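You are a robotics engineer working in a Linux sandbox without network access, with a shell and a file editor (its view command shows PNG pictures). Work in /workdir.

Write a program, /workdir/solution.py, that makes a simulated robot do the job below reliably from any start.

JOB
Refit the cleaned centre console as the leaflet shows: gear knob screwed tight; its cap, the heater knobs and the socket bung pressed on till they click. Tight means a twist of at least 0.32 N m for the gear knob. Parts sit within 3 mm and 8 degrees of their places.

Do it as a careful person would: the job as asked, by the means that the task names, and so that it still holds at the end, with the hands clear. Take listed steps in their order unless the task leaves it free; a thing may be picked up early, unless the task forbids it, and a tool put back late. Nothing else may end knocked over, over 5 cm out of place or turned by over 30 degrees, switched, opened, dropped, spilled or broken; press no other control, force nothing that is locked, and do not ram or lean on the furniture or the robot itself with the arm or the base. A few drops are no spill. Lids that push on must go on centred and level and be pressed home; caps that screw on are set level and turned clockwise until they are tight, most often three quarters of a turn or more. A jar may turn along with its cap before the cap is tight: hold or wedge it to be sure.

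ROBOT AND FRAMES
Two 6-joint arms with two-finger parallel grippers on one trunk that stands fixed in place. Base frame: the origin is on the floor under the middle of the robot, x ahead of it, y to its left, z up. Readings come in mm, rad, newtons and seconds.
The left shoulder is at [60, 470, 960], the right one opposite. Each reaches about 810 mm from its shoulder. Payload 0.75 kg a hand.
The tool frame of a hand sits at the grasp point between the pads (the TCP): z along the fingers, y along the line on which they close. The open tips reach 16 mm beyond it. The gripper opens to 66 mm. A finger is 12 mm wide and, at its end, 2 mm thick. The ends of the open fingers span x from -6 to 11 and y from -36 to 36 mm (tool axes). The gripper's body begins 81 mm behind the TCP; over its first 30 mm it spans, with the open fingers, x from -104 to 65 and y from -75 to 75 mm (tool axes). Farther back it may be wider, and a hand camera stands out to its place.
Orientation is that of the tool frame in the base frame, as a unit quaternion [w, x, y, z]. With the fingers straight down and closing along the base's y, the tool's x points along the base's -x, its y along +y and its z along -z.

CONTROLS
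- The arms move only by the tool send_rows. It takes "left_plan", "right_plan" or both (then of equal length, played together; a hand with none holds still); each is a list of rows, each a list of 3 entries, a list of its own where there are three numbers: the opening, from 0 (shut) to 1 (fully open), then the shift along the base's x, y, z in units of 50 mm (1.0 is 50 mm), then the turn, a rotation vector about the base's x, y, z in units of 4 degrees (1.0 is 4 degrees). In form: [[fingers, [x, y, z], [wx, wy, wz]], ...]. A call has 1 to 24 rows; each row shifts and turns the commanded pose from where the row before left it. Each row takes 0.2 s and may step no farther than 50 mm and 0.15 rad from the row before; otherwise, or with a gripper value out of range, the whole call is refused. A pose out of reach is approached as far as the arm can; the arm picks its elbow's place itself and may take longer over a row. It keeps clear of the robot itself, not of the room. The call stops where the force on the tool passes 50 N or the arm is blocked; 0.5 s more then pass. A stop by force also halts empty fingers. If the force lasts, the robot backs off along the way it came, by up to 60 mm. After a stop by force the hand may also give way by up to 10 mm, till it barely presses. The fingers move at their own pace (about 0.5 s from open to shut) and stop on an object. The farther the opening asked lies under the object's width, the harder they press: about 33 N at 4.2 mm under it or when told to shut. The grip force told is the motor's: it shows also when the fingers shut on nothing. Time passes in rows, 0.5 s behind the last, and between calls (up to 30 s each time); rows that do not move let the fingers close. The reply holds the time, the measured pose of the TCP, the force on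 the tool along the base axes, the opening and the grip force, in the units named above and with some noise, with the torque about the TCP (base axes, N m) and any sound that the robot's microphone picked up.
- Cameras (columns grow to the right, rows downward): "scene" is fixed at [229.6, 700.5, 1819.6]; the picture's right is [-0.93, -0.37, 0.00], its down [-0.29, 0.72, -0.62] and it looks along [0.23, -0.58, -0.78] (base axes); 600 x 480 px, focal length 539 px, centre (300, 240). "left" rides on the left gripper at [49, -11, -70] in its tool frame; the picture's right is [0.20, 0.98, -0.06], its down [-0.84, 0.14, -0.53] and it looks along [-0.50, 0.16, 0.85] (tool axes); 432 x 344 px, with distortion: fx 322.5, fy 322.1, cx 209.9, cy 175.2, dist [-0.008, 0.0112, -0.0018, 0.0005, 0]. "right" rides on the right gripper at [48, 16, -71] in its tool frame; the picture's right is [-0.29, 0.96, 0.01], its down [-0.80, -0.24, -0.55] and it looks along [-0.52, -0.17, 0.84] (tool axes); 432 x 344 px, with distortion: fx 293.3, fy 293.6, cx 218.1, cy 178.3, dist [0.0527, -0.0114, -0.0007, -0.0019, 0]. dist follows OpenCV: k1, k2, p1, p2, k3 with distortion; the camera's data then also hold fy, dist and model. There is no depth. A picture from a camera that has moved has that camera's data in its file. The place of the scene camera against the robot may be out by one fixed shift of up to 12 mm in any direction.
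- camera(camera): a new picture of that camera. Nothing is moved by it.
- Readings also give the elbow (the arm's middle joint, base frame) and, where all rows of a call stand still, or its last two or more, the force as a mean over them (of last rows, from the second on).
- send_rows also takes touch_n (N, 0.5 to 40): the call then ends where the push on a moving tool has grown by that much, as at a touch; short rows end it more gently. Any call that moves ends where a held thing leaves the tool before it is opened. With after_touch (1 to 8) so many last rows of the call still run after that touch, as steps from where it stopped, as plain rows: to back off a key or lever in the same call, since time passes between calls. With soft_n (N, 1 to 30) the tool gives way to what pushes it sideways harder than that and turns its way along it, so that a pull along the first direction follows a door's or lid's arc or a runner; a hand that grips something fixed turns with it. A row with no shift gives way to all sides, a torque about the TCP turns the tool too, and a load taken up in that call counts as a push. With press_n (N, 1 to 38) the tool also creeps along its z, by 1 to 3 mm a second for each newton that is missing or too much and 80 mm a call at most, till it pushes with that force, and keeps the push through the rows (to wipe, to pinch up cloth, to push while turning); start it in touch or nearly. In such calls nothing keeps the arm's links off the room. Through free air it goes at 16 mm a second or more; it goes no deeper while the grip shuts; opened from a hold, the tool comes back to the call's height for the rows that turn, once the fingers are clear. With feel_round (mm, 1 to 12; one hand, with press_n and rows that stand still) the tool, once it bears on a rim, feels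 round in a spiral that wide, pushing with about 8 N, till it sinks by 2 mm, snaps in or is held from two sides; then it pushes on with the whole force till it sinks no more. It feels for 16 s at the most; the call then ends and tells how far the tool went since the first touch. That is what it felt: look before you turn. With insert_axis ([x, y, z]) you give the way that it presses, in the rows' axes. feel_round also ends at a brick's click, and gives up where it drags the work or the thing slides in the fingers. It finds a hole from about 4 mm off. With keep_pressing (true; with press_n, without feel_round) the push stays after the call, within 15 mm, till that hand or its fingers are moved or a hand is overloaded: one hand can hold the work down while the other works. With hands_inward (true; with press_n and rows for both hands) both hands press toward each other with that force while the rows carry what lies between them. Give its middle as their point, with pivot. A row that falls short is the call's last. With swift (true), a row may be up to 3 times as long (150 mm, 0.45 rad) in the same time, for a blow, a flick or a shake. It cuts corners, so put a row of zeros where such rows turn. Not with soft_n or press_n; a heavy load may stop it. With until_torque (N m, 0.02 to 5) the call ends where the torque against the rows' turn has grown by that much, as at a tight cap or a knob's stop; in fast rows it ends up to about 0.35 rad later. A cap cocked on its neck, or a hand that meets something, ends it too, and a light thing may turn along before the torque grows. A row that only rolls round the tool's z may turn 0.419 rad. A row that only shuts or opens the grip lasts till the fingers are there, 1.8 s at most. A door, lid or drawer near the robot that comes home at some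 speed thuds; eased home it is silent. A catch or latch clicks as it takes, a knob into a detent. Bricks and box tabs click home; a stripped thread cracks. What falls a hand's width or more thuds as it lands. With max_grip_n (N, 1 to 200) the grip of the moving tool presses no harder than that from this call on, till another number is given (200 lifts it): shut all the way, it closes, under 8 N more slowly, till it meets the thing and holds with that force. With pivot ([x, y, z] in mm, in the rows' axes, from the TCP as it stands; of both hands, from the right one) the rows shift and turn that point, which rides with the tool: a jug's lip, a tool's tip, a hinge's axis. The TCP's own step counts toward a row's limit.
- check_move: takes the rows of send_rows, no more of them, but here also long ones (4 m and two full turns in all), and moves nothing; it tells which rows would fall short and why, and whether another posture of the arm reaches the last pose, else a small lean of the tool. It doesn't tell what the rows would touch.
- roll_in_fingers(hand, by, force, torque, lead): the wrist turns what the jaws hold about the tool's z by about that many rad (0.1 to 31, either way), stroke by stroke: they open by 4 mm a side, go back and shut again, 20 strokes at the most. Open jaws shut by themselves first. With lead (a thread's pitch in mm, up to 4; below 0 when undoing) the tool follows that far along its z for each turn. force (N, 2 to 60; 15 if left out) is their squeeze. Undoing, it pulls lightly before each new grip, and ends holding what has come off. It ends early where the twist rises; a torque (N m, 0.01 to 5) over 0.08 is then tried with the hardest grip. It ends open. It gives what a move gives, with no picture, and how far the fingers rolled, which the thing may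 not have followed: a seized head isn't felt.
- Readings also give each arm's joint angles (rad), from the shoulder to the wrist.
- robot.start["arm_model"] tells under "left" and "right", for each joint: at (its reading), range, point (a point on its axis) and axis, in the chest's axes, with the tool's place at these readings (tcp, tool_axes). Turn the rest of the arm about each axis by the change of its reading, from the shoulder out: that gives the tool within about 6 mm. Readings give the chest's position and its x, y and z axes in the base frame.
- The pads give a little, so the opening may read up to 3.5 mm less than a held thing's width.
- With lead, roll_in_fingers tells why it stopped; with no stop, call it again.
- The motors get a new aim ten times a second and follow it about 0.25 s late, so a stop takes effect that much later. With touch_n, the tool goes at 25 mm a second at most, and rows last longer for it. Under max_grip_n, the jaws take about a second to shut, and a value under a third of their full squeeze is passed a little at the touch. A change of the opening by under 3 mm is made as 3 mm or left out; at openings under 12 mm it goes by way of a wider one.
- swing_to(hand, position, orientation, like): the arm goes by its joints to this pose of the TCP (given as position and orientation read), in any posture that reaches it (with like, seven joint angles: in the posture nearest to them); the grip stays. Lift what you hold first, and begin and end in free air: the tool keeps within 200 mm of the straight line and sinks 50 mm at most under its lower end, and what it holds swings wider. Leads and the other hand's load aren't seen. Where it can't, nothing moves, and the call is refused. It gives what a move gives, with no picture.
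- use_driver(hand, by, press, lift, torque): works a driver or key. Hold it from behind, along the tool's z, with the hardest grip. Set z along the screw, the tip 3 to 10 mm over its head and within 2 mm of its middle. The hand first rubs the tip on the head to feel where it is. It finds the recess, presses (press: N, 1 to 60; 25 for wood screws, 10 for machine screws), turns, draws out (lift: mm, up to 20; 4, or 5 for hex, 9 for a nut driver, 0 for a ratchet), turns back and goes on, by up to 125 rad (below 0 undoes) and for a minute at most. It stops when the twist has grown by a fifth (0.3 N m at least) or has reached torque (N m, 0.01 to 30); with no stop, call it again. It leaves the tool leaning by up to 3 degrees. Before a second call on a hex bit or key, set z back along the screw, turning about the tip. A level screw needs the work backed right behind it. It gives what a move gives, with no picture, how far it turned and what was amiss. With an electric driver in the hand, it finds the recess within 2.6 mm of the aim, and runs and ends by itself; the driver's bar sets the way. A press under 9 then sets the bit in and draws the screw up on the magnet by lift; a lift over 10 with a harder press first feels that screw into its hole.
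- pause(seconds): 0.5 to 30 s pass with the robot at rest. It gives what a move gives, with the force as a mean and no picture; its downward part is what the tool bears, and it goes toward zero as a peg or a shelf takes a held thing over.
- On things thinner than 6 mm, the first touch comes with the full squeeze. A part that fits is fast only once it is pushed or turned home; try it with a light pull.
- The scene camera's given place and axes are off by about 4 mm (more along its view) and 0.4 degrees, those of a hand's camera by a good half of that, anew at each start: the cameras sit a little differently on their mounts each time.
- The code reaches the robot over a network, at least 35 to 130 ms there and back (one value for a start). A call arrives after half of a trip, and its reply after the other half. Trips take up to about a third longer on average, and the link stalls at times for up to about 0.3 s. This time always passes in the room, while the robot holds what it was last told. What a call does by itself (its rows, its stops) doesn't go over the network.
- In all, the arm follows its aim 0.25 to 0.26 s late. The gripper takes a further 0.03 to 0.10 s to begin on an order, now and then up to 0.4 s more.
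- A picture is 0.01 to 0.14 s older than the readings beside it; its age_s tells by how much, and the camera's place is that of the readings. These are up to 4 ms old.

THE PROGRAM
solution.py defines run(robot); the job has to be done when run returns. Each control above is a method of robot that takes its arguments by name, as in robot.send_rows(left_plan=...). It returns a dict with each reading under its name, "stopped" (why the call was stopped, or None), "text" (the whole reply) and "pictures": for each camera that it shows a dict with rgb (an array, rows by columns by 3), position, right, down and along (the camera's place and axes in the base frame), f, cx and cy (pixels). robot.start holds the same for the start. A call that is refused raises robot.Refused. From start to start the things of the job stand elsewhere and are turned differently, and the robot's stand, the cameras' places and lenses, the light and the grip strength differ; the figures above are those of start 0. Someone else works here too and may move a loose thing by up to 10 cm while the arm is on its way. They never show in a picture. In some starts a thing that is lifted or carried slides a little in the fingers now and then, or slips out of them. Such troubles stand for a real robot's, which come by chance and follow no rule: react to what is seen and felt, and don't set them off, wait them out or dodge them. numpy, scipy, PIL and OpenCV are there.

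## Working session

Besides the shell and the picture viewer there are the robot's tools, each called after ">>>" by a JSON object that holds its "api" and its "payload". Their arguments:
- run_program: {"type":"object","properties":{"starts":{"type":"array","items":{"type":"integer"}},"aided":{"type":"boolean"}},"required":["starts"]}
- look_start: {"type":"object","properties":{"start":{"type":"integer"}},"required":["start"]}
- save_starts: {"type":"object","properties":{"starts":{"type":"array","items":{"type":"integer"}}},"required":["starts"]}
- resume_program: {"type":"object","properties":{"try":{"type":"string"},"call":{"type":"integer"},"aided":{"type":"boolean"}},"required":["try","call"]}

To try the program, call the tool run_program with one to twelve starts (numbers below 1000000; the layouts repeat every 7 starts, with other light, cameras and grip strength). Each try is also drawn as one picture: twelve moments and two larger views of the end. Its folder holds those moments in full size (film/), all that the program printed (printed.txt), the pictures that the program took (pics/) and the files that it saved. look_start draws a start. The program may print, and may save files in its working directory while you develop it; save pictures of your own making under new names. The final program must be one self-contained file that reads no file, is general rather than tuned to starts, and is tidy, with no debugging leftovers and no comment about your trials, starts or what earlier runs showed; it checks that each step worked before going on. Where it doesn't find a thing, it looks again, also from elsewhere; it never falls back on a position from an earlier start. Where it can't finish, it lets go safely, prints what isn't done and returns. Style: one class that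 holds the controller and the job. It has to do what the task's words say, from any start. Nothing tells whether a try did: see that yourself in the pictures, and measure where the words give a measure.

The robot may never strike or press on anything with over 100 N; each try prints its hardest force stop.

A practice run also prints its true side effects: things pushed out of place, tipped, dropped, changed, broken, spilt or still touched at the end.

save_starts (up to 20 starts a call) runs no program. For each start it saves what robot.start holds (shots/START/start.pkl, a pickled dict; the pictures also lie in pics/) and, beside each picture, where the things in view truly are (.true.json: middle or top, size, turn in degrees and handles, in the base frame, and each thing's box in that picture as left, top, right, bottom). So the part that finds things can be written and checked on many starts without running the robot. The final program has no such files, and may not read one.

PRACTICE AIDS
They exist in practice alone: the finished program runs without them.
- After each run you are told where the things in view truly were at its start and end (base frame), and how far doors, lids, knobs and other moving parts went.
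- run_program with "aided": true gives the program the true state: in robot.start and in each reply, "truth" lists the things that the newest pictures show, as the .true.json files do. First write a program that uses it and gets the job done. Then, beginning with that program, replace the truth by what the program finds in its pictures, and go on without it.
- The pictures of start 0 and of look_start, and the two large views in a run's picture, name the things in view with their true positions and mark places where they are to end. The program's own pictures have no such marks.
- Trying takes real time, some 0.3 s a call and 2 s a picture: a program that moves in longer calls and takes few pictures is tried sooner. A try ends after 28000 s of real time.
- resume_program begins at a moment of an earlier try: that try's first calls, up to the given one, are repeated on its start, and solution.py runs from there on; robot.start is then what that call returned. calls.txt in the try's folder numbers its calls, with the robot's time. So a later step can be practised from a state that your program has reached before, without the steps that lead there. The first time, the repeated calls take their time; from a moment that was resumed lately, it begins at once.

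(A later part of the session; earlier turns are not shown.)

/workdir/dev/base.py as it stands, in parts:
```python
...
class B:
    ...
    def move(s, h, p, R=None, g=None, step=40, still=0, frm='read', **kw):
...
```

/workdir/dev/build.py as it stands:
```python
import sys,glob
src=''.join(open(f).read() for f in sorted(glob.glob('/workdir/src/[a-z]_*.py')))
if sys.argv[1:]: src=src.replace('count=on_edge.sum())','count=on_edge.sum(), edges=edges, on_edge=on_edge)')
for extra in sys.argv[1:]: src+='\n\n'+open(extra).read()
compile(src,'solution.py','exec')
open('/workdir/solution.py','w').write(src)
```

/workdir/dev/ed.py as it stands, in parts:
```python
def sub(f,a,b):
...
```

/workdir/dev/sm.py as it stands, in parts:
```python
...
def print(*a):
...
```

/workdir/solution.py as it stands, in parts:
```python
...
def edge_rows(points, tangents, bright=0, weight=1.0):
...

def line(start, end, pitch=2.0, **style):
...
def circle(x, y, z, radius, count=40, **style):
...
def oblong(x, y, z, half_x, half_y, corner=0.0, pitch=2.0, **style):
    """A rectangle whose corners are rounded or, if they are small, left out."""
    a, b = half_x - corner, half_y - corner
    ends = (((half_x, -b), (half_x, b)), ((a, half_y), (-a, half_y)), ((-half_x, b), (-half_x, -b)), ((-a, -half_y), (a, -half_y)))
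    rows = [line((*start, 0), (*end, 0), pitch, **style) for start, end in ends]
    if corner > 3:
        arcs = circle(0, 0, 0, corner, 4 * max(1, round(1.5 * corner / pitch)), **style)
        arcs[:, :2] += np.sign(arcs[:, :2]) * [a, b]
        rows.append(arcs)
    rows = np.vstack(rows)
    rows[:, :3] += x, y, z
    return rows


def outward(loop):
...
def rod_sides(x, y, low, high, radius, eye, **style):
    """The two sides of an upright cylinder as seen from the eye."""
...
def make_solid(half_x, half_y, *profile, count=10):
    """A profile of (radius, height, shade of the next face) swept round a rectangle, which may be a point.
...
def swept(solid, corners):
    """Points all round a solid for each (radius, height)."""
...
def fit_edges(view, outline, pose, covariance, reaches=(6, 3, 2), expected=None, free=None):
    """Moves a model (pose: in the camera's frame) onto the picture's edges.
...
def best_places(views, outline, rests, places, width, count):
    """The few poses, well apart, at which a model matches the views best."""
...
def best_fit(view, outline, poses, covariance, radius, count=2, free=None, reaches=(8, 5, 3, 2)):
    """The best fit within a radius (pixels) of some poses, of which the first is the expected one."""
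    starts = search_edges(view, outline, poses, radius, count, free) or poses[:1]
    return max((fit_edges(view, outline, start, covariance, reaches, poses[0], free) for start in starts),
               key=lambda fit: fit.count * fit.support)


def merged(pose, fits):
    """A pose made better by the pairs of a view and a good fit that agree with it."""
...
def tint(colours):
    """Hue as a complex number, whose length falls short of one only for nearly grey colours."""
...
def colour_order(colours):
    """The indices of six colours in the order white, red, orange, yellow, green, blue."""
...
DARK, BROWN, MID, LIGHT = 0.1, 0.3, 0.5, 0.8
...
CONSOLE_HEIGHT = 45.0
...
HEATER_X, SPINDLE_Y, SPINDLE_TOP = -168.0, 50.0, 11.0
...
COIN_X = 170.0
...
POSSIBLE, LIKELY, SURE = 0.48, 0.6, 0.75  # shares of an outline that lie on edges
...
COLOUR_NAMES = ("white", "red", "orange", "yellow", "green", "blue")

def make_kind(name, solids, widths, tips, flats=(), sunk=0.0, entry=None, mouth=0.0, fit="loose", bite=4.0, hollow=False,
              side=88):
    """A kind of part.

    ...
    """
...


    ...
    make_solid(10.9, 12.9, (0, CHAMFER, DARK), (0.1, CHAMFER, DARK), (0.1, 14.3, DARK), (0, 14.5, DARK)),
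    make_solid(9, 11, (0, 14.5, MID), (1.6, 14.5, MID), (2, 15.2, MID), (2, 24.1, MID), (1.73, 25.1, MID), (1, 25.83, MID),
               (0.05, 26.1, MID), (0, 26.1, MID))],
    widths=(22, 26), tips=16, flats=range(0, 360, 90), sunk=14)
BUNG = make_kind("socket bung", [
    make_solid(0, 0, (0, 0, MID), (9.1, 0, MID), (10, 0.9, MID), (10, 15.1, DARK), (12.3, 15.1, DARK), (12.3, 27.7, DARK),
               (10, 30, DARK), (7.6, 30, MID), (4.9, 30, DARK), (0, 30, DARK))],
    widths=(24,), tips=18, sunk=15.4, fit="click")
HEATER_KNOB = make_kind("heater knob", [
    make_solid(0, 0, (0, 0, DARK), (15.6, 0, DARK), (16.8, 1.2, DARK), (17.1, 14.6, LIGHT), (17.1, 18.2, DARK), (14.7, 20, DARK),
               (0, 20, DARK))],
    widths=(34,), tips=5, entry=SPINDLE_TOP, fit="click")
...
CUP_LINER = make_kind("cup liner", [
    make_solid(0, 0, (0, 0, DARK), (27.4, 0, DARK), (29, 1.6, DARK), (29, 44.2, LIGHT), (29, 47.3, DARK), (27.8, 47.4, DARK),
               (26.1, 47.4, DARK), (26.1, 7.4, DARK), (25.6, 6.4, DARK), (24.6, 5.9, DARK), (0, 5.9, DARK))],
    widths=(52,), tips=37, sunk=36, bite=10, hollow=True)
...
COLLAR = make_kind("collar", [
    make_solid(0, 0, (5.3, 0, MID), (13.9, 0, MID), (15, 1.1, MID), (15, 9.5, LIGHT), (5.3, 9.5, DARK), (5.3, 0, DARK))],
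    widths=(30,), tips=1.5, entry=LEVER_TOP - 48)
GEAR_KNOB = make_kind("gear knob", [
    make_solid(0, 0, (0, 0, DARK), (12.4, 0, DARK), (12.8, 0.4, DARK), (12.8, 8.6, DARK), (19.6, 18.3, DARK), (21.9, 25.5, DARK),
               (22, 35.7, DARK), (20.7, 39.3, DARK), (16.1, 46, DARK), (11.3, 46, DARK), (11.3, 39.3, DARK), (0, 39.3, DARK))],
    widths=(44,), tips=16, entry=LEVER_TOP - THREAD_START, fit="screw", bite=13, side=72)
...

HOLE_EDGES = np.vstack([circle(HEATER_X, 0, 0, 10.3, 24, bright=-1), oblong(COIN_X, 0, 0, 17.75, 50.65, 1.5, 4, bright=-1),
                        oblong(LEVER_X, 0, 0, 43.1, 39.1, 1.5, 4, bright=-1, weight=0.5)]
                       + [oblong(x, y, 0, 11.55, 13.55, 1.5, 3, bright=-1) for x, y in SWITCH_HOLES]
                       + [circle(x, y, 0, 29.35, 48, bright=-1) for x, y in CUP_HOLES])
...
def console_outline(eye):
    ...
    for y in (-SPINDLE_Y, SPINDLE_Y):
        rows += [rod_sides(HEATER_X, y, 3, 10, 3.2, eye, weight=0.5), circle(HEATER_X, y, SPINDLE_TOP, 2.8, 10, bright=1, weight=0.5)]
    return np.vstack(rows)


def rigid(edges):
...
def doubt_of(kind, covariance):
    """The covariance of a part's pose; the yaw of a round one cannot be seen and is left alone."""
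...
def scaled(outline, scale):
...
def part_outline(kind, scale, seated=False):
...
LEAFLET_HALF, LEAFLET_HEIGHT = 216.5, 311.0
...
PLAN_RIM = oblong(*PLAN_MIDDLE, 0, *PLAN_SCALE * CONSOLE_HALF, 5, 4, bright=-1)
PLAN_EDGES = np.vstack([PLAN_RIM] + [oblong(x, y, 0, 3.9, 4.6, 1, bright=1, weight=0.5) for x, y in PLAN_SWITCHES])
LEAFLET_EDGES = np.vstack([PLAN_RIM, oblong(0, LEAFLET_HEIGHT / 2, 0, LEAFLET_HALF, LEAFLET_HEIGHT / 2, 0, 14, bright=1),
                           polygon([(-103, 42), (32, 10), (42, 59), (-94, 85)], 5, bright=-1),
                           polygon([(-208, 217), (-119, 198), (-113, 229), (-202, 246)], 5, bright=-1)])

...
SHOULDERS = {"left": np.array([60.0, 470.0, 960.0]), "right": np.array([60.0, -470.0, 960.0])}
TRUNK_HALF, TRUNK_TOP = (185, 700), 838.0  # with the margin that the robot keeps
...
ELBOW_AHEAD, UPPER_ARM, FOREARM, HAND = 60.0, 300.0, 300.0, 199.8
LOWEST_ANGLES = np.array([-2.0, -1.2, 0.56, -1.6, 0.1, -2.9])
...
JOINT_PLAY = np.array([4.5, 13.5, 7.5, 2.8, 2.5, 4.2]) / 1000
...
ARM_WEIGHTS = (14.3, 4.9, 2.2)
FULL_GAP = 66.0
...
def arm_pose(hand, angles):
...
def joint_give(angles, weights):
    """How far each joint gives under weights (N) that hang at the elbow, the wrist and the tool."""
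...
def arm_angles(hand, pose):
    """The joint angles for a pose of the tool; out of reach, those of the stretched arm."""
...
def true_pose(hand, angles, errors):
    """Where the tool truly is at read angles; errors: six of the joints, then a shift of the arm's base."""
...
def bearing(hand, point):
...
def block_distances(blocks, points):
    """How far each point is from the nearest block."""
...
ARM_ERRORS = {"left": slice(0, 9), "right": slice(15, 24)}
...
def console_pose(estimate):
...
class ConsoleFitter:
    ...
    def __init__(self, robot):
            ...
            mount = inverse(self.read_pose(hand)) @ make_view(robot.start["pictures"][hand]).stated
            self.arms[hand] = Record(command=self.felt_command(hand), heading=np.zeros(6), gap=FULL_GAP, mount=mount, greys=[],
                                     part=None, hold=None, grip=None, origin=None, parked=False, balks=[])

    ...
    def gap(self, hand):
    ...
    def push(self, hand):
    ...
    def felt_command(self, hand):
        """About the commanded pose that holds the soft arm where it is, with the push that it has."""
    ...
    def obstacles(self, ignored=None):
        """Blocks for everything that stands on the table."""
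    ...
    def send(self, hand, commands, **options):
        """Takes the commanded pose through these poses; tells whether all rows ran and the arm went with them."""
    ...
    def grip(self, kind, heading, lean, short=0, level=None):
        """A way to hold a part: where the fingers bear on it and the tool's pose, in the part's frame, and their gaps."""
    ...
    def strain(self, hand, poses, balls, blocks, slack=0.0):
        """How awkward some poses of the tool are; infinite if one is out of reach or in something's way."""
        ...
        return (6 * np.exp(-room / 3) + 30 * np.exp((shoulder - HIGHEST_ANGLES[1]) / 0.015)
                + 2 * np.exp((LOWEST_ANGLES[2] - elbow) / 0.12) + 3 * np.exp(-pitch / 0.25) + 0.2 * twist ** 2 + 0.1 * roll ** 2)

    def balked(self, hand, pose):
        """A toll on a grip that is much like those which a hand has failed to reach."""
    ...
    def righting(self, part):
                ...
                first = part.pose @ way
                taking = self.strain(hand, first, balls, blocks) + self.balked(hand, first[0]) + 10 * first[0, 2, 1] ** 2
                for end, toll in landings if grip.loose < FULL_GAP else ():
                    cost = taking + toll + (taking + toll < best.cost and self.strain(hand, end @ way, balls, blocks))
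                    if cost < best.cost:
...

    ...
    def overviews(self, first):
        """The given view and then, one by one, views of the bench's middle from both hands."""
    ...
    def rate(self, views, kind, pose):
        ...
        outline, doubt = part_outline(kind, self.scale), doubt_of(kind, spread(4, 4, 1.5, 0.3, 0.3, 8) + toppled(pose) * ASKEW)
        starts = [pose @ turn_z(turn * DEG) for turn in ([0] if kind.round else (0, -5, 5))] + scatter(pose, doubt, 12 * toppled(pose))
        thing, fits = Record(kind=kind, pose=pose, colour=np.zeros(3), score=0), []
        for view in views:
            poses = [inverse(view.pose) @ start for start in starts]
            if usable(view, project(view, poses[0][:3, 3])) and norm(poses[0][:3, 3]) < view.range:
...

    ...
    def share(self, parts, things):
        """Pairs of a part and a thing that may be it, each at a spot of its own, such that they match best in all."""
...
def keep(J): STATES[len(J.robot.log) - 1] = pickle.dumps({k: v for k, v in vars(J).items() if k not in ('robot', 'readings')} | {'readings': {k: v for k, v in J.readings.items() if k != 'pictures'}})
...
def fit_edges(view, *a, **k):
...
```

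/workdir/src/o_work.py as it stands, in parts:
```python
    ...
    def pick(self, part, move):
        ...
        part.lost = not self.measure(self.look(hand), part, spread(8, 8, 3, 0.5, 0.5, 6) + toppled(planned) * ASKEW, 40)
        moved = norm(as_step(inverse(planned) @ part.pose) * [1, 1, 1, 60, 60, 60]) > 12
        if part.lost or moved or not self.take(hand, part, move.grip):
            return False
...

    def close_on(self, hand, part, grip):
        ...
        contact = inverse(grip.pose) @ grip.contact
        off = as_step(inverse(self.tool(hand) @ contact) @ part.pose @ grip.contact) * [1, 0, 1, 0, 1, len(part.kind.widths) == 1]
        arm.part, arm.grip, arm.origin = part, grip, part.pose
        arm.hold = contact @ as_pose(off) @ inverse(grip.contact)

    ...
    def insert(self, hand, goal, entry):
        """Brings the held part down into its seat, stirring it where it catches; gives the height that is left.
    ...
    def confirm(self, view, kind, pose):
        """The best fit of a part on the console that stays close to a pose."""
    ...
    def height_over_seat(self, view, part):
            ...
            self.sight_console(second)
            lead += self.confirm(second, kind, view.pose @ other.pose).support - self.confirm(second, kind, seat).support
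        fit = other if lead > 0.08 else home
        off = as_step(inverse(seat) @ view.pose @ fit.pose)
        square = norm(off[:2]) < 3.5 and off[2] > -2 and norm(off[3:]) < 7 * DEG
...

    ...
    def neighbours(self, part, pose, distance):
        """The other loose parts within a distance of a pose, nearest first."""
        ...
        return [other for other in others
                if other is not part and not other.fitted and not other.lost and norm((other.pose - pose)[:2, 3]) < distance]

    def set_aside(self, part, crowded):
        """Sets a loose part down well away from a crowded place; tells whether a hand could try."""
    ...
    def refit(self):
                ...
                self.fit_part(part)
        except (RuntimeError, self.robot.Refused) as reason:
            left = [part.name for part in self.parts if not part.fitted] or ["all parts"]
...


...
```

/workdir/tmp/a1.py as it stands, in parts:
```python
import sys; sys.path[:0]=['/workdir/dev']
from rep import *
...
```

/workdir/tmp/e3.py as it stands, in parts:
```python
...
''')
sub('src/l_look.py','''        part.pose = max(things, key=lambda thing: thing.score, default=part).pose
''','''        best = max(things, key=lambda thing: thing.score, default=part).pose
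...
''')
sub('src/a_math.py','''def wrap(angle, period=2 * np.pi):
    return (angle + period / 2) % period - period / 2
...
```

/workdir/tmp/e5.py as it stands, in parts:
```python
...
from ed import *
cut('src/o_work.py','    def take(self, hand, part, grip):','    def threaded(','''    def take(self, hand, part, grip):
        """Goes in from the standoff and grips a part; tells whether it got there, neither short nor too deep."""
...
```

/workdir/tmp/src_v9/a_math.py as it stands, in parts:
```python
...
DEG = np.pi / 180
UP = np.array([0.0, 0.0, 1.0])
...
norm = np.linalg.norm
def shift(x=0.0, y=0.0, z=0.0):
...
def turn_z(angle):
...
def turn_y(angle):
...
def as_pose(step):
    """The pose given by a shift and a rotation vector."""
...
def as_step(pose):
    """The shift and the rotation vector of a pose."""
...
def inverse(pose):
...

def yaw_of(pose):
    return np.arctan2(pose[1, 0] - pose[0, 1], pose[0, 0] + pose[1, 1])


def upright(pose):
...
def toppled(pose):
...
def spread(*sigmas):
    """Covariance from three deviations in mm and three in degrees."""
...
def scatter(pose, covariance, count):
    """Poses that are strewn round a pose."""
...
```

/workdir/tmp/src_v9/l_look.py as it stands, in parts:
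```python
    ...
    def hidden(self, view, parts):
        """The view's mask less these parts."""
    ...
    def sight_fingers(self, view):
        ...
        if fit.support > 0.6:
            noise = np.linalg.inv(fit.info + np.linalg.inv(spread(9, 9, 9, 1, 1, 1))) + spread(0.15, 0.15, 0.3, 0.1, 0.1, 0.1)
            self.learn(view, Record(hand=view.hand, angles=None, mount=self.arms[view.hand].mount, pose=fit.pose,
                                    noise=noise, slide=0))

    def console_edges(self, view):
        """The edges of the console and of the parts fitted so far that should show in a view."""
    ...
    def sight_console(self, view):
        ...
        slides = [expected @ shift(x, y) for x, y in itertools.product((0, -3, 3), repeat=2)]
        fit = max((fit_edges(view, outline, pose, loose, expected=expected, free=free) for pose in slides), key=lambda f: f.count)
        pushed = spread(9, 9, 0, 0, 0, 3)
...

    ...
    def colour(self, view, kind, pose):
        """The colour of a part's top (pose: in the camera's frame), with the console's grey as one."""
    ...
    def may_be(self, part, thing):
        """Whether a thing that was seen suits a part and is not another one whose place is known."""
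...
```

```bash
cd /workdir; rm -rf tmp/src_v10; cp -r src tmp/src_v10; cat > tmp/wrap.py <<'E'
import glob
N={}
def L(k,n,t): N[k,n]=t.strip('\n')
L('a',108,'''
    steps = np.random.default_rng(0).multivariate_normal(np.zeros(6), covariance, count)
    return [pose @ as_pose(step) for step in steps]''')
L('b',18,'''
    sides = zip(corners, corners[1:] + corners[:1])
    return np.vstack([line((*start, 0), (*end, 0), pitch, **style) for start, end in sides])''')
L('b',24,'''
    points = np.column_stack([x + radius * c, y + radius * s, 0 * c + z])
    return edge_rows(points, np.column_stack([-s, c, 0 * c]), **style)''')
L('b',30,'''
    ends = (((half_x, -b), (half_x, b)), ((a, half_y), (-a, half_y)),
            ((-half_x, b), (-half_x, -b)), ((-a, -half_y), (a, -half_y)))''')
L('c',16,'''
    return Record(rgb=rgb.astype(np.uint8), soft=cv2.GaussianBlur(rgb, (0, 0), 0.7), stated=pose, pose=pose, slopes={},''')
L('c',17,'''
                  focal=focal, centre=centre, free=cv2.erode(free, np.ones((5, 5)), borderValue=0), range=np.inf)''')
L('c',81,'''
    peak = 0.5 * (before - after) / np.minimum(before - 2 * middle + after, -1e-6)
    where = offsets[2:-2] + pitch * np.clip(peak, -1, 1)''')
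L('c',124,'''
    """For eight directions, how near (percent) each pixel is to an edge that brightens that way; then either way."""''')
L('c',142,'''
    """For each row of pixels that the edges may have: how well they lie on the picture's, and what share is in view."""''')
L('d',19,'''
ASKEW, ODD = spread(0, 0, 4, 11, 11, 0), 0.07  # a toppled part's pose is more in doubt, and must fit that much better''')
L('d',23,'''
def make_kind(name, solids, widths, tips, flats=(), sunk=0.0, entry=None, mouth=0.0, fit="loose", bite=4.0,''')
L('d',24,'''
              hollow=False, side=88):''')
L('d',37,'''
                  mouth=mouth, fit=fit, bite=bite, hollow=hollow, side=side * DEG, half=half, round=half[0] == half[1],''')
L('d',38,'''
                  height=crown.corners[top, 1], shade=crown.shade[top],
                  face=swept(crown, crown.corners[[top]] - [2, 0])[0],''')
L('d',45,'''
    make_solid(9, 11, (0, 14.5, MID), (1.6, 14.5, MID), (2, 15.2, MID), (2, 24.1, MID), (1.73, 25.1, MID),''')
L('d',46,'''
               (1, 25.83, MID), (0.05, 26.1, MID), (0, 26.1, MID))],''')
L('d',49,'''
    make_solid(0, 0, (0, 0, MID), (9.1, 0, MID), (10, 0.9, MID), (10, 15.1, DARK), (12.3, 15.1, DARK),''')
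L('d',50,'''
               (12.3, 27.7, DARK), (10, 30, DARK), (7.6, 30, MID), (4.9, 30, DARK), (0, 30, DARK))],''')
L('d',53,'''
    make_solid(0, 0, (0, 0, DARK), (15.6, 0, DARK), (16.8, 1.2, DARK), (17.1, 14.6, LIGHT), (17.1, 18.2, DARK),''')
L('d',54,'''
               (14.7, 20, DARK), (0, 20, DARK))],''')
L('d',61,'''
    make_solid(0, 0, (0, 0, DARK), (27.4, 0, DARK), (29, 1.6, DARK), (29, 44.2, LIGHT), (29, 47.3, DARK),''')
L('d',62,'''
               (27.8, 47.4, DARK), (26.1, 47.4, DARK), (26.1, 7.4, DARK), (25.6, 6.4, DARK), (24.6, 5.9, DARK),
               (0, 5.9, DARK))],''')
L('d',70,'''
    make_solid(0, 0, (5.3, 0, MID), (13.9, 0, MID), (15, 1.1, MID), (15, 9.5, LIGHT), (5.3, 9.5, DARK),
               (5.3, 0, DARK))],''')
L('d',73,'''
    make_solid(0, 0, (0, 0, DARK), (12.4, 0, DARK), (12.8, 0.4, DARK), (12.8, 8.6, DARK), (19.6, 18.3, DARK),''')
L('d',74,'''
               (21.9, 25.5, DARK), (22, 35.7, DARK), (20.7, 39.3, DARK), (16.1, 46, DARK), (11.3, 46, DARK),
               (11.3, 39.3, DARK), (0, 39.3, DARK))],''')
L('d',92,'''
HOLE_EDGES = np.vstack([circle(HEATER_X, 0, 0, 10.3, 24, bright=-1),
                        oblong(COIN_X, 0, 0, 17.75, 50.65, 1.5, 4, bright=-1),''')
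L('d',109,'''
        rows += [rod_sides(HEATER_X, y, 3, 10, 3.2, eye, weight=0.5),
                 circle(HEATER_X, y, SPINDLE_TOP, 2.8, 10, bright=1, weight=0.5)]''')
L('d',141,'''
LEAFLET_EDGES = np.vstack([PLAN_RIM,
                           oblong(0, LEAFLET_HEIGHT / 2, 0, LEAFLET_HALF, LEAFLET_HEIGHT / 2, 0, 14, bright=1),''')
L('e',20,'''
    """The poses of elbow, wrist and tool at the angles of waist, shoulder, elbow, forearm, wrist pitch and roll."""''')
L('e',21,'''
    shoulder = shift(*SHOULDERS[hand]) @ turn_z(angles[0]) @ turn_y(angles[1])
    elbow = shoulder @ shift(ELBOW_AHEAD, 0, UPPER_ARM) @ turn_y(angles[2])''')
L('e',118,'''
    tool = true_pose(sighting.hand, sighting.angles, estimate[ARM_ERRORS[sighting.hand]])
    pose = inverse(tool @ camera) @ console_pose(estimate)''')
L('e',140,'''
    doubt = keep @ doubt @ keep.T + gain @ sighting.noise @ gain.T
    return estimate + gain @ (miss - jacobian @ (estimate - about)), doubt''')
L('k',21,'''
            self.arms[hand] = Record(command=self.felt_command(hand), heading=np.zeros(6), gap=FULL_GAP, mount=mount,''')
L('k',22,'''
                                     greys=[], balks=[], part=None, hold=None, grip=None, origin=None, parked=False)''')
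L('k',122,'''
        held_back = norm((felt - arm.command)[:3, 3]) > 40 + abs(self.push(hand))
        if held_back and "out of reach" not in self.readings["text"]:''')
L('k',128,'''
        """Goes through joint angles, leading each joint by its sag and friction; a miss is made up next time."""''')
L('k',135,'''
            sag = joint_give(angles, ARM_WEIGHTS - press * UP)
            commands.append(arm_pose(hand, angles - sag + JOINT_PLAY * arm.heading))''')
L('k',185,'''
        angles = arm_angles(hand, rest) + joint_give(self.angles(hand), (0, 0, force))
        return self.send(hand, [arm_pose(hand, angles)] * 2)''')
L('k',233,'''
            if all(self.room(pose, balls, blocks) > min(25, *(gap + 0.15 * norm(pose[:3, 3] - at) for at, gap in ends))''')
L('l',6,'''
        view.hand, view.gap = hand, self.gap(hand)
        view.angles = arm_angles(hand, view.stated @ inverse(self.arms[hand].mount))''')
L('l',43,'''
        fits = [best_fit(view, outline, [pose], spread(3, 3, 3, 0.3, 0.3, 0.3), 36) for pose in poses]
        fit = max(fits, key=lambda fit: fit.support)''')
L('l',45,'''
            noise = np.linalg.inv(fit.info + np.linalg.inv(spread(9, 9, 9, 1, 1, 1)))
            noise += spread(0.15, 0.15, 0.3, 0.1, 0.1, 0.1)''')
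L('l',59,'''
                shown = part_outline(part.kind, self.scale, True)(eye - foot)
                rows.append(shown * ([1] * 7 + [0.3]) + np.pad(foot, (0, 5)))''')
L('l',71,'''
        outline = rigid(self.console_edges(view))
        free = self.hidden(view, [part for part in self.parts if not part.fitted])''')
L('l',74,'''
        fits = [fit_edges(view, outline, pose, loose, expected=expected, free=free) for pose in slides]
        fit = max(fits, key=lambda fit: fit.count)''')
L('l',128,'''
        nearest = abs(tint(colour) - tint(known)).min()
        return colour.max() > 0.7 and abs(tint(colour) - tint(part.colour)) < nearest + 0.2''')
L('l',148,'''
            score = fit.support - ODD * toppled(pose)
            thing = Record(kind=kind, pose=pose, colour=self.colour(view, kind, fit.pose), score=score)''')
L('l',166,'''
            pivoted = expected @ pads @ turn_y(pivot * DEG) @ turn_z(twist * DEG) @ inverse(pads)
            pose = shift(*-drop * view.pose[2, :3]) @ pivoted''')
L('m',5,'''
        """A way to hold a part: where the fingers bear on it and the tool's pose, in its frame, and their gaps."""''')
L('m',25,'''
                + 2 * np.exp((LOWEST_ANGLES[2] - elbow) / 0.12) + 3 * np.exp(-pitch / 0.25)
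                + 0.2 * twist ** 2 + 0.1 * roll ** 2)''')
L('m',29,'''
        return 2 * sum(apart(balk, pose, 40) < 25 for balk in self.arms[hand].balks)''')
L('m',37,'''
        """The easiest way, within a limit, for one hand to bring a part from pose to pose; a round part may turn."""''')
L('m',53,'''
                way_in = [shift(z=4) @ first, first @ shift(z=-15), first @ shift(z=-30)]
                way_out = [shift(z=4) @ last, shift(z=height + 12) @ last, last @ shift(z=-30)]''')
L('m',54,'''
                taking[n] = self.strain(hand, way_in, balls, blocks) + self.balked(hand, first)''')
L('m',55,'''
                leaving[n] = self.strain(hand, way_out, balls, blocks)''')
L('m',75,'''
        """Poses in which a hand may leave a toppled part, with their tolls: upright, or near by, top outward."""''')
L('m',80,'''
            lying = self.lying(part.kind, 90 * DEG, spin)
            yield shift(*spot) @ turn_z(bearing(hand, spot) + turn * DEG) @ lying, 12 + abs(turn) / 10''')
L('m',93,'''
                taking = self.strain(hand, first, balls, blocks) + self.balked(hand, first[0])
                taking += 10 * first[0, 2, 1] ** 2''')
L('n',34,'''
                    outline, doubt = scaled(console_outline, size), spread(40, 40, 40, 1, 1, 3)
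                    rests = [turn_z((yaw + turn) * DEG) for turn in range(-44, 45, 4)]''')
L('n',35,'''
                    fits += [(fit_edges(view, outline, inverse(view.pose) @ pose, doubt, (8, 5, 3, 2)), size)''')
L('n',40,'''
                    middle = pose[:3, 3] + CONSOLE_HEIGHT * size * gain * UP
                    self.first_estimate[30:] = *middle, yaw_of(pose), size * gain''')
L('n',71,'''
        outline, doubt = rigid(LEAFLET_EDGES), spread(30, 30, 30, 1.5, 3, 2)
        for view in self.overviews(first):''')
L('n',72,'''
            fit = max((fit_edges(view, outline, inverse(view.pose) @ pose, doubt, (8, 6, 4, 2))''')
L('n',73,'''
                       for pose in best_places([view], outline, rests, places, 3, 4)), key=lambda fit: fit.count)''')
L('n',104,'''
        room = block_distances(self.obstacles(), places + UP)
        return places[(reach < 790) & (places[:, 0] > TRUNK_HALF[0] + 35) & (room > 8 + pitch / 2)]''')
L('n',121,'''
        outline, fallen = part_outline(kind, self.scale), toppled(pose)
        doubt = doubt_of(kind, spread(4, 4, 1.5, 0.3, 0.3, 8) + fallen * ASKEW)''')
L('n',122,'''
        starts = [pose @ turn_z(turn * DEG) for turn in ([0] if kind.round else (0, -5, 5))]
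        starts += scatter(pose, doubt, 12 * fallen)
        radius, count = (12, 2) if fallen else (6, 1)''')
L('n',127,'''
                fits.append((view, best_fit(view, outline, poses, doubt, radius, count, reaches=(4, 2))))''')
L('n',132,'''
            thing.pose = merged(view.pose @ fit.pose, fits) if fallen else upright(view.pose @ fit.pose)''')
L('n',133,'''
            thing.score = supports.sum() / (weights.sum() + 0.08) - ODD * fallen''')
L('n',134,'''
            colours = [self.colour(view, kind, fit.pose) for view, fit in fits]
            thing.colour = np.average(colours, axis=0, weights=supports)''')
L('n',143,'''
            width, number = (3, 3) if tilt else (2, count)
            for pose in best_places(views, part_outline(kind, self.scale), rests, places, width, number):''')
L('n',160,'''
        nothing = Record(score=0)
        choices = [[next((thing for thing in spot if self.may_be(part, thing)), nothing) for spot in spots.values()]''')
L('n',163,'''
        pairs = zip(*linear_sum_assignment(-gains))
        return [(parts[row], choices[row][column]) for row, column in pairs if gains[row, column]]''')
L('n',180,'''
        while doubtful := [one for _, one in self.share(lost, things) if one.score < SURE and id(one) not in checked]:''')
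L('n',235,'''
        found = [switch.colour for switch in switches]
        for name, hole, index in zip(COLOUR_NAMES, colour_order(wanted), colour_order(found)):''')
L('o',58,'''
        off = as_step(inverse(self.tool(hand) @ contact) @ part.pose @ grip.contact)
        off *= [1, 0, 1, 0, 1, len(part.kind.widths) == 1]''')
L('o',78,'''
        """Lowers the tool, slowly at the entry and the end, till it is there or held up; gives the height left."""''')
L('o',92,'''
        A part that has entered is stirred only a little, a rubber one not at all, for it would drag the console along.''')
L('o',142,'''
        """Finds where a part that was let go has come to rest; gives its height over its seat, if it sits square."""''')
L('o',146,'''
        tilts = itertools.product((0, -0.2, 0.2), repeat=2)
        poses = [inverse(view.pose) @ part.pose @ as_pose([0, 0, 0, x, y, 0]) for x, y in tilts]''')
L('o',147,'''
        doubt = doubt_of(kind, spread(3, 3, 5, 8, 8, 6))
        other = best_fit(view, part_outline(kind, self.scale, True), poses, doubt, 40, 4)''')
L('o',153,'''
            lead += self.confirm(second, kind, view.pose @ other.pose).support
            lead -= self.confirm(second, kind, seat).support''')
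L('o',170,'''
        """Checks a part that was let go on its seat, and presses a push fit that stands proud; tells if it is home."""''')
L('o',257,'''
        """Turns the held knob clockwise as far as the arm goes, noting the torques; tells whether it has come to a stop.''')
L('o',314,'''
        return [other for other in others if other is not part and not other.fitted and not other.lost''')
L('o',315,'''
                and norm((other.pose - pose)[:2, 3]) < distance]''')
L('o',349,'''
            crowd = self.neighbours(part, part.pose, 120)
            if not move.hand and not any(self.set_aside(other, part.pose) for other in crowd):''')
for f in glob.glob('/workdir/src/*.py'):
    k=f.split('/')[-1][0]; lines=open(f).read().split('\n')
    for (kk,n),t in N.items():
        if kk==k:
            if len(lines[n-1])<=120: print(k,n,lines[n-1].strip()[:90])
            lines[n-1]=t
    open(f,'w').write('\n'.join(lines))
import sys; sys.path.insert(0,'/workdir/dev')
from ed import *
sub('src/a_math.py','def yaw_of(','''def apart(first, second, lever):
    """How far two poses are apart; a turn counts as the way that it takes the end of a lever."""
    return norm(as_step(inverse(first) @ second) * np.repeat([1, lever], 3))


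def yaw_of(''')
sub('src/o_work.py','''        moved = norm(as_step(inverse(planned) @ part.pose) * [1, 1, 1, 60, 60, 60]) > 12
        if part.lost or moved or not''','''        if part.lost or apart(planned, part.pose, 60) > 12 or not''')
sub('src/o_work.py','except (RuntimeError, self.robot.Refused)','except (RuntimeError, ValueError, self.robot.Refused)')
sub('src/l_look.py','key=lambda f: f.count','key=lambda fit: fit.count')
E
python tmp/wrap.py; awk '{ if (length($0)>120) print FILENAME":"FNR":"$0 }' src/*.py; python dev/build.py; wc -l solution.py; grep -n -B3 -A2 '^# -----\|^    # -----' solution.py | grep -A1 -B3 -- '-----' | cut -c1-70 | head -120
```

```text
n 71 for view in self.overviews(first):
n 132 thing.pose = merged(view.pose @ fit.pose, fits) if toppled(pose) else upright(view.pose @ 
n 133 thing.score = supports.sum() / (weights.sum() + 0.08) - ODD * toppled(pose)
k 22 part=None, hold=None, grip=None, origin=None, parked=False, balks=[])
c 17 centre=centre, free=cv2.erode(free, np.ones((5, 5)), borderValue=0), slopes={}, range=np.i
m 54 taking[n] += self.balked(hand, first)
d 24 side=88):
d 38 round=half[0] == half[1], shade=crown.shade[top], face=swept(crown, crown.corners[[top]] -
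d 46 (0.05, 26.1, MID), (0, 26.1, MID))],
d 50 (10, 30, DARK), (7.6, 30, MID), (4.9, 30, DARK), (0, 30, DARK))],
d 54 (0, 20, DARK))],
d 62 (26.1, 47.4, DARK), (26.1, 7.4, DARK), (25.6, 6.4, DARK), (24.6, 5.9, DARK), (0, 5.9, DARK
o 314 return [other for other in others
src/o_work.py:260:        """Turns the held knob clockwise as far as the arm goes, noting the torques; tells whether it has come to a stop.
2031 solution.py
8-from scipy.spatial import ConvexHull
9-from scipy.spatial.transform import Rotation
10-
11:# ---------------------------------------------------------------- 
12-
--
126-    return -(points[:, :2] @ sides[:, :2].T + sides[:, 2]).max(1)
127-
128-
129:# ----------------------------------------------------------------
130-# An edge row holds a point, its tangent, the brighter side (1: le
--
287-    return rows[~np.any([pierces(solid, rows[:, :3], sight) for so
288-
289-
290:# ----------------------------------------------------------------
291-
--
555-    return np.argsort(hue)
556-
557-
558:# ----------------------------------------------------------------
559-# Sizes are nominal; one common scale is measured at run time. A p
--
707-                           polygon([(-208, 217), (-119, 198), (-11
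708-
709-
710:# ----------------------------------------------------------------
711-
--
805-    return (np.hypot(np.maximum(aside, 0), np.maximum(above, 0)) +
806-
807-
808:# ----------------------------------------------------------------
809-# The estimate holds, for each arm, nine errors (see true_pose) an
--
852-    return estimate + gain @ (miss - jacobian @ (estimate - about)
853-
854-
855:# ----------------------------------------------------------------
856-
--
875-            self.arms[hand] = Record(command=self.felt_command(han
876-                                     greys=[], balks=[], part=None
877-
878:    # ------------------------------------------------------------
879-
--
956-        """The least distance of balls that ride on the tool from 
957-        return (block_distances(blocks, carry(pose, balls[:, :3]))
958-
959:    # ------------------------------------------------------------
960-
--
1103-        arm.gap = float(np.clip(gap, 0, FULL_GAP))
1104-        self.send(hand, [arm.command] * 3)
1105-
1106:    # -----------------------------------------------------------
1107-
--
1289-        return view
1290-
1291-
1292:    # -----------------------------------------------------------
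1293-
--
1408-                best, limit = first, first.cost + second.cost
1409-        return best
1410-
1411:    # -----------------------------------------------------------
1412-
--
1657-            self.parts[hole] = switches[index]
1658-            switches[index].name, switches[index].seat[:2] = name
1659-
1660:    # -----------------------------------------------------------
1661-
--
1903-        self.let_go(hand)
1904-        return self.see_home(hand, part, move.grip)
1905-
1906:    # -----------------------------------------------------------
1907-
--
1967-            return proud < 3
1968-        raise RuntimeError("the gear knob would not screw down ti
1969-
1970:    # -----------------------------------------------------------
1971-
```

```bash
cd /workdir; python - <<'E'
import sys; sys.path.insert(0,'dev')
from ed import *
sub('src/o_work.py','noting the torques; tells whether it has come to a stop.','noting the torques; tells whether it is at its stop.')
s=open('src/l_look.py').read().rstrip('\n')+'\n'; open('src/l_look.py','w').write(s)
s=open('src/a_math.py').read()
if not s.startswith('"""'):
    open('src/a_math.py','w').write('''"""Refits a centre console as its leaflet shows.

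The hand cameras fit outline models to the console, the leaflet and the parts; the console also serves to calibrate the
soft arms. Each part is measured where it lies, in the fingers and on its seat before the next one is begun.
"""

'''+s)
E
python dev/build.py; python - <<'E'
import ast,collections
t=ast.parse(open('/workdir/solution.py').read())
loads=collections.Counter()
for n in ast.walk(t):
    if isinstance(n,ast.Name) and isinstance(n.ctx,ast.Load): loads[n.id]+=1
    if isinstance(n,ast.Attribute) and isinstance(n.ctx,ast.Load): loads[n.attr]+=1
for n in ast.walk(t):
    if isinstance(n,ast.FunctionDef):
        if not loads[n.name] and n.name not in('run','__init__'): print('unused fn',n.name)
        l={m.id for m in ast.walk(n) if isinstance(m,ast.Name) and isinstance(m.ctx,ast.Load)}
        for v in {m.id for m in ast.walk(n) if isinstance(m,ast.Name) and isinstance(m.ctx,ast.Store)}|{a.arg for a in n.args.args}:
            if v not in l and v!='_': print('unused',n.name,v)
    if isinstance(n,ast.Call) and getattr(n.func,'id','')=='Record':
        attrs={m.attr for m in ast.walk(t) if isinstance(m,ast.Attribute) and isinstance(m.ctx,ast.Load)}
        for k in n.keywords:
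            if k.arg not in attrs: print('unused field',k.arg)
for n in t.body:
    if isinstance(n,ast.Assign):
        for m in ast.walk(n.targets[0]):
            if isinstance(m,ast.Name) and not loads[m.id]: print('unused const',m.id)
E
python dev/build.py dev/dbg.py
```

```text
unused room self
```

>>> {"api": "run_program", "payload": {"starts": [137,138,139,140,141,142,143,144,145,146,147,148], "aided": true}}

```text
start 137: the program ran to its end; ended at 1021 s after 838 calls; force stops 0; side effects: console knob is still touched; picture: runs/048_start137/film.png
truly, at the start (base frame, mm): centre console middle [521.0, -13.0, 800.0], turned -101.0 degrees; red switch middle [483.0, 301.0, 755.0], turned -80.0 degrees; blue switch middle [365.0, 231.0, 755.0], turned -118.0 degrees; green switch middle [384.0, 312.0, 755.0], turned -123.0 degrees; orange switch middle [415.0, 217.0, 755.0], turned -96.0 degrees; white switch middle [503.0, 344.0, 755.0], turned -81.0 degrees; yellow switch middle [414.0, 414.0, 755.0], turned -79.0 degrees; cup liner middle [493.0, -314.0, 766.0], turned -74.0 degrees; cup liner middle [506.0, -438.0, 766.0], turned -46.0 degrees; coin holder middle [619.0, -435.0, 756.0], turned -90.0 degrees; gear gaiter middle [587.0, -311.0, 769.0], turned -81.0 degrees; gaiter collar middle [647.0, 392.0, 747.0], turned -94.0 degrees; gear knob middle [686.0, -283.0, 765.0], turned -115.0 degrees; knob cap middle [675.0, -363.0, 750.0], turned -101.0 degrees; heater knob middle [678.0, 161.0, 752.0], turned -48.0 degrees; heater knob middle [586.0, 262.0, 752.0], turned -66.0 degrees
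truly, at the end (base frame, mm): centre console middle [524.0, -14.0, 800.0], turned -100.0 degrees; red switch middle [504.0, 100.0, 785.0], turned -100.0 degrees; blue switch middle [544.0, 93.0, 785.0], turned -100.0 degrees; green switch middle [583.0, 85.0, 785.0], turned -100.0 degrees; orange switch middle [477.0, -47.0, 785.0], turned -100.0 degrees; white switch middle [517.0, -54.0, 785.0], turned -102.0 degrees; yellow switch middle [557.0, -61.0, 785.0], turned -101.0 degrees; cup liner middle [470.0, -107.0, 775.0], turned -58.0 degrees; cup liner middle [542.0, -120.0, 775.0], turned -16.0 degrees; coin holder middle [494.0, -175.0, 784.0], turned -100.0 degrees; gear gaiter middle [531.0, 20.0, 806.0], turned -100.0 degrees; gaiter collar middle [531.0, 19.0, 837.0], turned -93.0 degrees; gear knob middle [530.0, 20.0, 874.0], turned -140.0 degrees; knob cap middle [675.0, -363.0, 750.0], turned -101.0 degrees; heater knob middle [601.0, 138.0, 796.0], turned -93.0 degrees; heater knob middle [505.0, 155.0, 796.0], turned -73.0 degrees
in main
    def main(J, robot): J.refit()
                        ~~~~~~~^^
  File "solution.py", line 2025, in refit
    self.fit_part(part)
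    ~~~~~~~~~~~~~^^^^^^
  File "solution.py", line 2071, in <lambda>
    orig = getattr(ConsoleFitter, name); setattr(ConsoleFitter, name, lambda J, *a, **k: fn(J, lambda: orig(J, *a, **k), *a, **k))
                                                                                         ~~^^^^^^^^^^^^^^^^^^^^^^^^^^^^^^^^^^^^^^
  File "solution.py", line 2092, in _
    def _(J, go, part): keep(J); say('PART', part.name, N(J), 'clock', J.readings['clock']); return go()
                                                                                                    ~~^^
  File "solution.py", line 2071, in <lambda>
    orig = getattr(ConsoleFitter, name); setattr(ConsoleFitter, name, lambda J, *a, **k: fn(J, lambda: orig(J, *a, **k), *a, **k))
                                                                                                       ~~~~^^^^^^^^^^^^
  File "solution.py", line 2012, in fit_part
    if move.hand and self.pick(part, move) and self.put(part, move):
                                               ~~~~~~~~^^^^^^^^^^^^
  File "solution.py", line 1902, in put
    return self.screw(hand, part)
           ~~~~~~~~~~^^^^^^^^^^^^
  File "solution.py", line 2071, in <lambda>
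    orig = getattr(ConsoleFitter, name); setattr(ConsoleFitter, name, lambda J, *a, **k: fn(J, lambda: orig(J, *a, **k), *a, **k))
                                                                                         ~~^^^^^^^^^^^^^^^^^^^^^^^^^^^^^^^^^^^^^^
  File "solution.py", line 2094, in _
    def _(J, go, *a): keep(J); say('  screw', N(J)); return go()
                                                            ~~^^
  File "solution.py", line 2071, in <lambda>
    orig = getattr(ConsoleFitter, name); setattr(ConsoleFitter, name, lambda J, *a, **k: fn(J, lambda: orig(J, *a, **k), *a, **k))
                                                                                                       ~~~~^^^^^^^^^^^^
  File "solution.py", line 1964, in screw
    if self.stroke(hand, knob, torques) or not self.regrip(hand, knob, middle):
                                               ~~~~~~~~~~~^^^^^^^^^^^^^^^^^^^^
  File "solution.py", line 1943, in regrip
    self.glide(hand, self.tool(hand), learn=0)
    ~~~~~~~~~~^^^^^^^^^^^^^^^^^^^^^^^^^^^^^^^^
TypeError: ConsoleFitter.glide() got an unexpected keyword argument 'learn'
real 898s

start 138: the program ran to its end; ended at 948 s after 764 calls; force stops 0; side effects: console knob is still touched; picture: runs/048_start138/film.png
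truly, at the start (base frame, mm): centre console middle [497.0, -20.0, 805.0], turned -91.0 degrees; red switch middle [423.0, 317.0, 761.0], turned -93.0 degrees; blue switch middle [360.0, 195.0, 761.0], turned -85.0 degrees; green switch middle [377.0, 373.0, 761.0], turned -73.0 degrees; orange switch middle [449.0, 256.0, 761.0], turned -83.0 degrees; white switch middle [461.0, 412.0, 761.0], turned -102.0 degrees; yellow switch middle [384.0, 453.0, 761.0], turned -110.0 degrees; cup liner middle [435.0, -297.0, 771.0], turned -97.0 degrees; cup liner middle [437.0, -403.0, 771.0], turned -79.0 degrees; coin holder middle [589.0, -416.0, 762.0], turned -103.0 degrees; gear gaiter middle [558.0, -323.0, 774.0], turned -76.0 degrees; gaiter collar middle [619.0, 451.0, 753.0], turned -57.0 degrees; gear knob middle [665.0, -291.0, 770.0], turned -88.0 degrees; knob cap middle [733.0, -366.0, 755.0], turned -99.0 degrees; heater knob middle [541.0, 326.0, 758.0], turned -88.0 degrees; heater knob middle [541.0, 407.0, 758.0], turned -66.0 degrees
truly, at the end (base frame, mm): centre console middle [497.0, -20.0, 805.0], turned -91.0 degrees; red switch middle [458.0, 89.0, 791.0], turned -91.0 degrees; blue switch middle [499.0, 88.0, 791.0], turned -91.0 degrees; green switch middle [540.0, 87.0, 791.0], turned -91.0 degrees; orange switch middle [456.0, -60.0, 791.0], turned -91.0 degrees; white switch middle [497.0, -61.0, 791.0], turned -91.0 degrees; yellow switch middle [537.0, -61.0, 791.0], turned -91.0 degrees; cup liner middle [532.0, -123.0, 780.0], turned -81.0 degrees; cup liner middle [459.0, -121.0, 780.0], turned -49.0 degrees; coin holder middle [496.0, -184.0, 790.0], turned -91.0 degrees; gear gaiter middle [498.0, 14.0, 812.0], turned -91.0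 degrees; gaiter collar middle [498.0, 13.0, 843.0], turned -132.0 degrees; gear knob middle [497.0, 14.0, 878.0], turned -68.0 degrees; knob cap middle [733.0, -366.0, 755.0], turned -99.0 degrees; heater knob middle [548.0, 142.0, 802.0], turned -103.0 degrees; heater knob middle [451.0, 143.0, 802.0], turned -96.0 degrees
in main
    def main(J, robot): J.refit()
                        ~~~~~~~^^
  File "solution.py", line 2025, in refit
    self.fit_part(part)
    ~~~~~~~~~~~~~^^^^^^
  File "solution.py", line 2071, in <lambda>
    orig = getattr(ConsoleFitter, name); setattr(ConsoleFitter, name, lambda J, *a, **k: fn(J, lambda: orig(J, *a, **k), *a, **k))
                                                                                         ~~^^^^^^^^^^^^^^^^^^^^^^^^^^^^^^^^^^^^^^
  File "solution.py", line 2092, in _
    def _(J, go, part): keep(J); say('PART', part.name, N(J), 'clock', J.readings['clock']); return go()
                                                                                                    ~~^^
  File "solution.py", line 2071, in <lambda>
    orig = getattr(ConsoleFitter, name); setattr(ConsoleFitter, name, lambda J, *a, **k: fn(J, lambda: orig(J, *a, **k), *a, **k))
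                                                                                                       ~~~~^^^^^^^^^^^^
  File "solution.py", line 2012, in fit_part
    if move.hand and self.pick(part, move) and self.put(part, move):
                                               ~~~~~~~~^^^^^^^^^^^^
  File "solution.py", line 1902, in put
    return self.screw(hand, part)
           ~~~~~~~~~~^^^^^^^^^^^^
  File "solution.py", line 2071, in <lambda>
    orig = getattr(ConsoleFitter, name); setattr(ConsoleFitter, name, lambda J, *a, **k: fn(J, lambda: orig(J, *a, **k), *a, **k))
                                                                                         ~~^^^^^^^^^^^^^^^^^^^^^^^^^^^^^^^^^^^^^^
  File "solution.py", line 2094, in _
    def _(J, go, *a): keep(J); say('  screw', N(J)); return go()
                                                            ~~^^
  File "solution.py", line 2071, in <lambda>
    orig = getattr(ConsoleFitter, name); setattr(ConsoleFitter, name, lambda J, *a, **k: fn(J, lambda: orig(J, *a, **k), *a, **k))
                                                                                                       ~~~~^^^^^^^^^^^^
  File "solution.py", line 1964, in screw
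    if self.stroke(hand, knob, torques) or not self.regrip(hand, knob, middle):
                                               ~~~~~~~~~~~^^^^^^^^^^^^^^^^^^^^
  File "solution.py", line 1943, in regrip
    self.glide(hand, self.tool(hand), learn=0)
    ~~~~~~~~~~^^^^^^^^^^^^^^^^^^^^^^^^^^^^^^^^
TypeError: ConsoleFitter.glide() got an unexpected keyword argument 'learn'
real 826s

start 139: the program ran to its end; ended at 971 s after 767 calls; force stops 0; side effects: console knob is still touched; picture: runs/048_start139/film.png
truly, at the start (base frame, mm): centre console middle [533.0, -30.0, 785.0], turned -69.0 degrees; red switch middle [468.0, 206.0, 742.0], turned -73.0 degrees; blue switch middle [380.0, 196.0, 742.0], turned -72.0 degrees; green switch middle [403.0, 279.0, 742.0], turned -90.0 degrees; orange switch middle [320.0, 217.0, 742.0], turned -73.0 degrees; white switch middle [280.0, 336.0, 742.0], turned -113.0 degrees; yellow switch middle [332.0, 343.0, 742.0], turned -44.0 degrees; cup liner middle [410.0, -238.0, 753.0], turned -56.0 degrees; cup liner middle [479.0, -333.0, 753.0], turned -49.0 degrees; coin holder middle [572.0, -411.0, 743.0], turned -46.0 degrees; gear gaiter middle [572.0, -288.0, 755.0], turned -58.0 degrees; gaiter collar middle [668.0, 382.0, 735.0], turned -70.0 degrees; gear knob middle [675.0, -252.0, 752.0], turned -99.0 degrees; knob cap middle [744.0, -391.0, 737.0], turned -107.0 degrees; heater knob middle [523.0, 309.0, 740.0], turned -83.0 degrees; heater knob middle [570.0, 346.0, 740.0], turned -102.0 degrees
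truly, at the end (base frame, mm): centre console middle [544.0, -32.0, 785.0], turned -68.0 degrees; green switch middle [542.0, 80.0, 771.0], turned -68.0 degrees; orange switch middle [523.0, -82.0, 771.0], turned -68.0 degrees; white switch middle [559.0, -68.0, 771.0], turned -68.0 degrees; yellow switch middle [595.0, -53.0, 771.0], turned -68.0 degrees; cup liner middle [613.0, -109.0, 761.0], turned -132.0 degrees; cup liner middle [547.0, -136.0, 761.0], turned -34.0 degrees; coin holder middle [604.0, -180.0, 770.0], turned -68.0 degrees; gear gaiter middle [532.0, -1.0, 792.0], turned -68.0 degrees; gaiter collar middle [532.0, -2.0, 822.0], turned -73.0 degrees; gear knob middle [532.0, -1.0, 857.0], turned -113.0 degrees; knob cap middle [744.0, -391.0, 737.0], turned -107.0 degrees; heater knob middle [529.0, 131.0, 782.0], turned -98.0 degrees; heater knob middle [443.0, 96.0, 782.0], turned -117.0 degrees; leaflet middle [867.0, -85.0, 864.0], turned -84.0 degrees
in main
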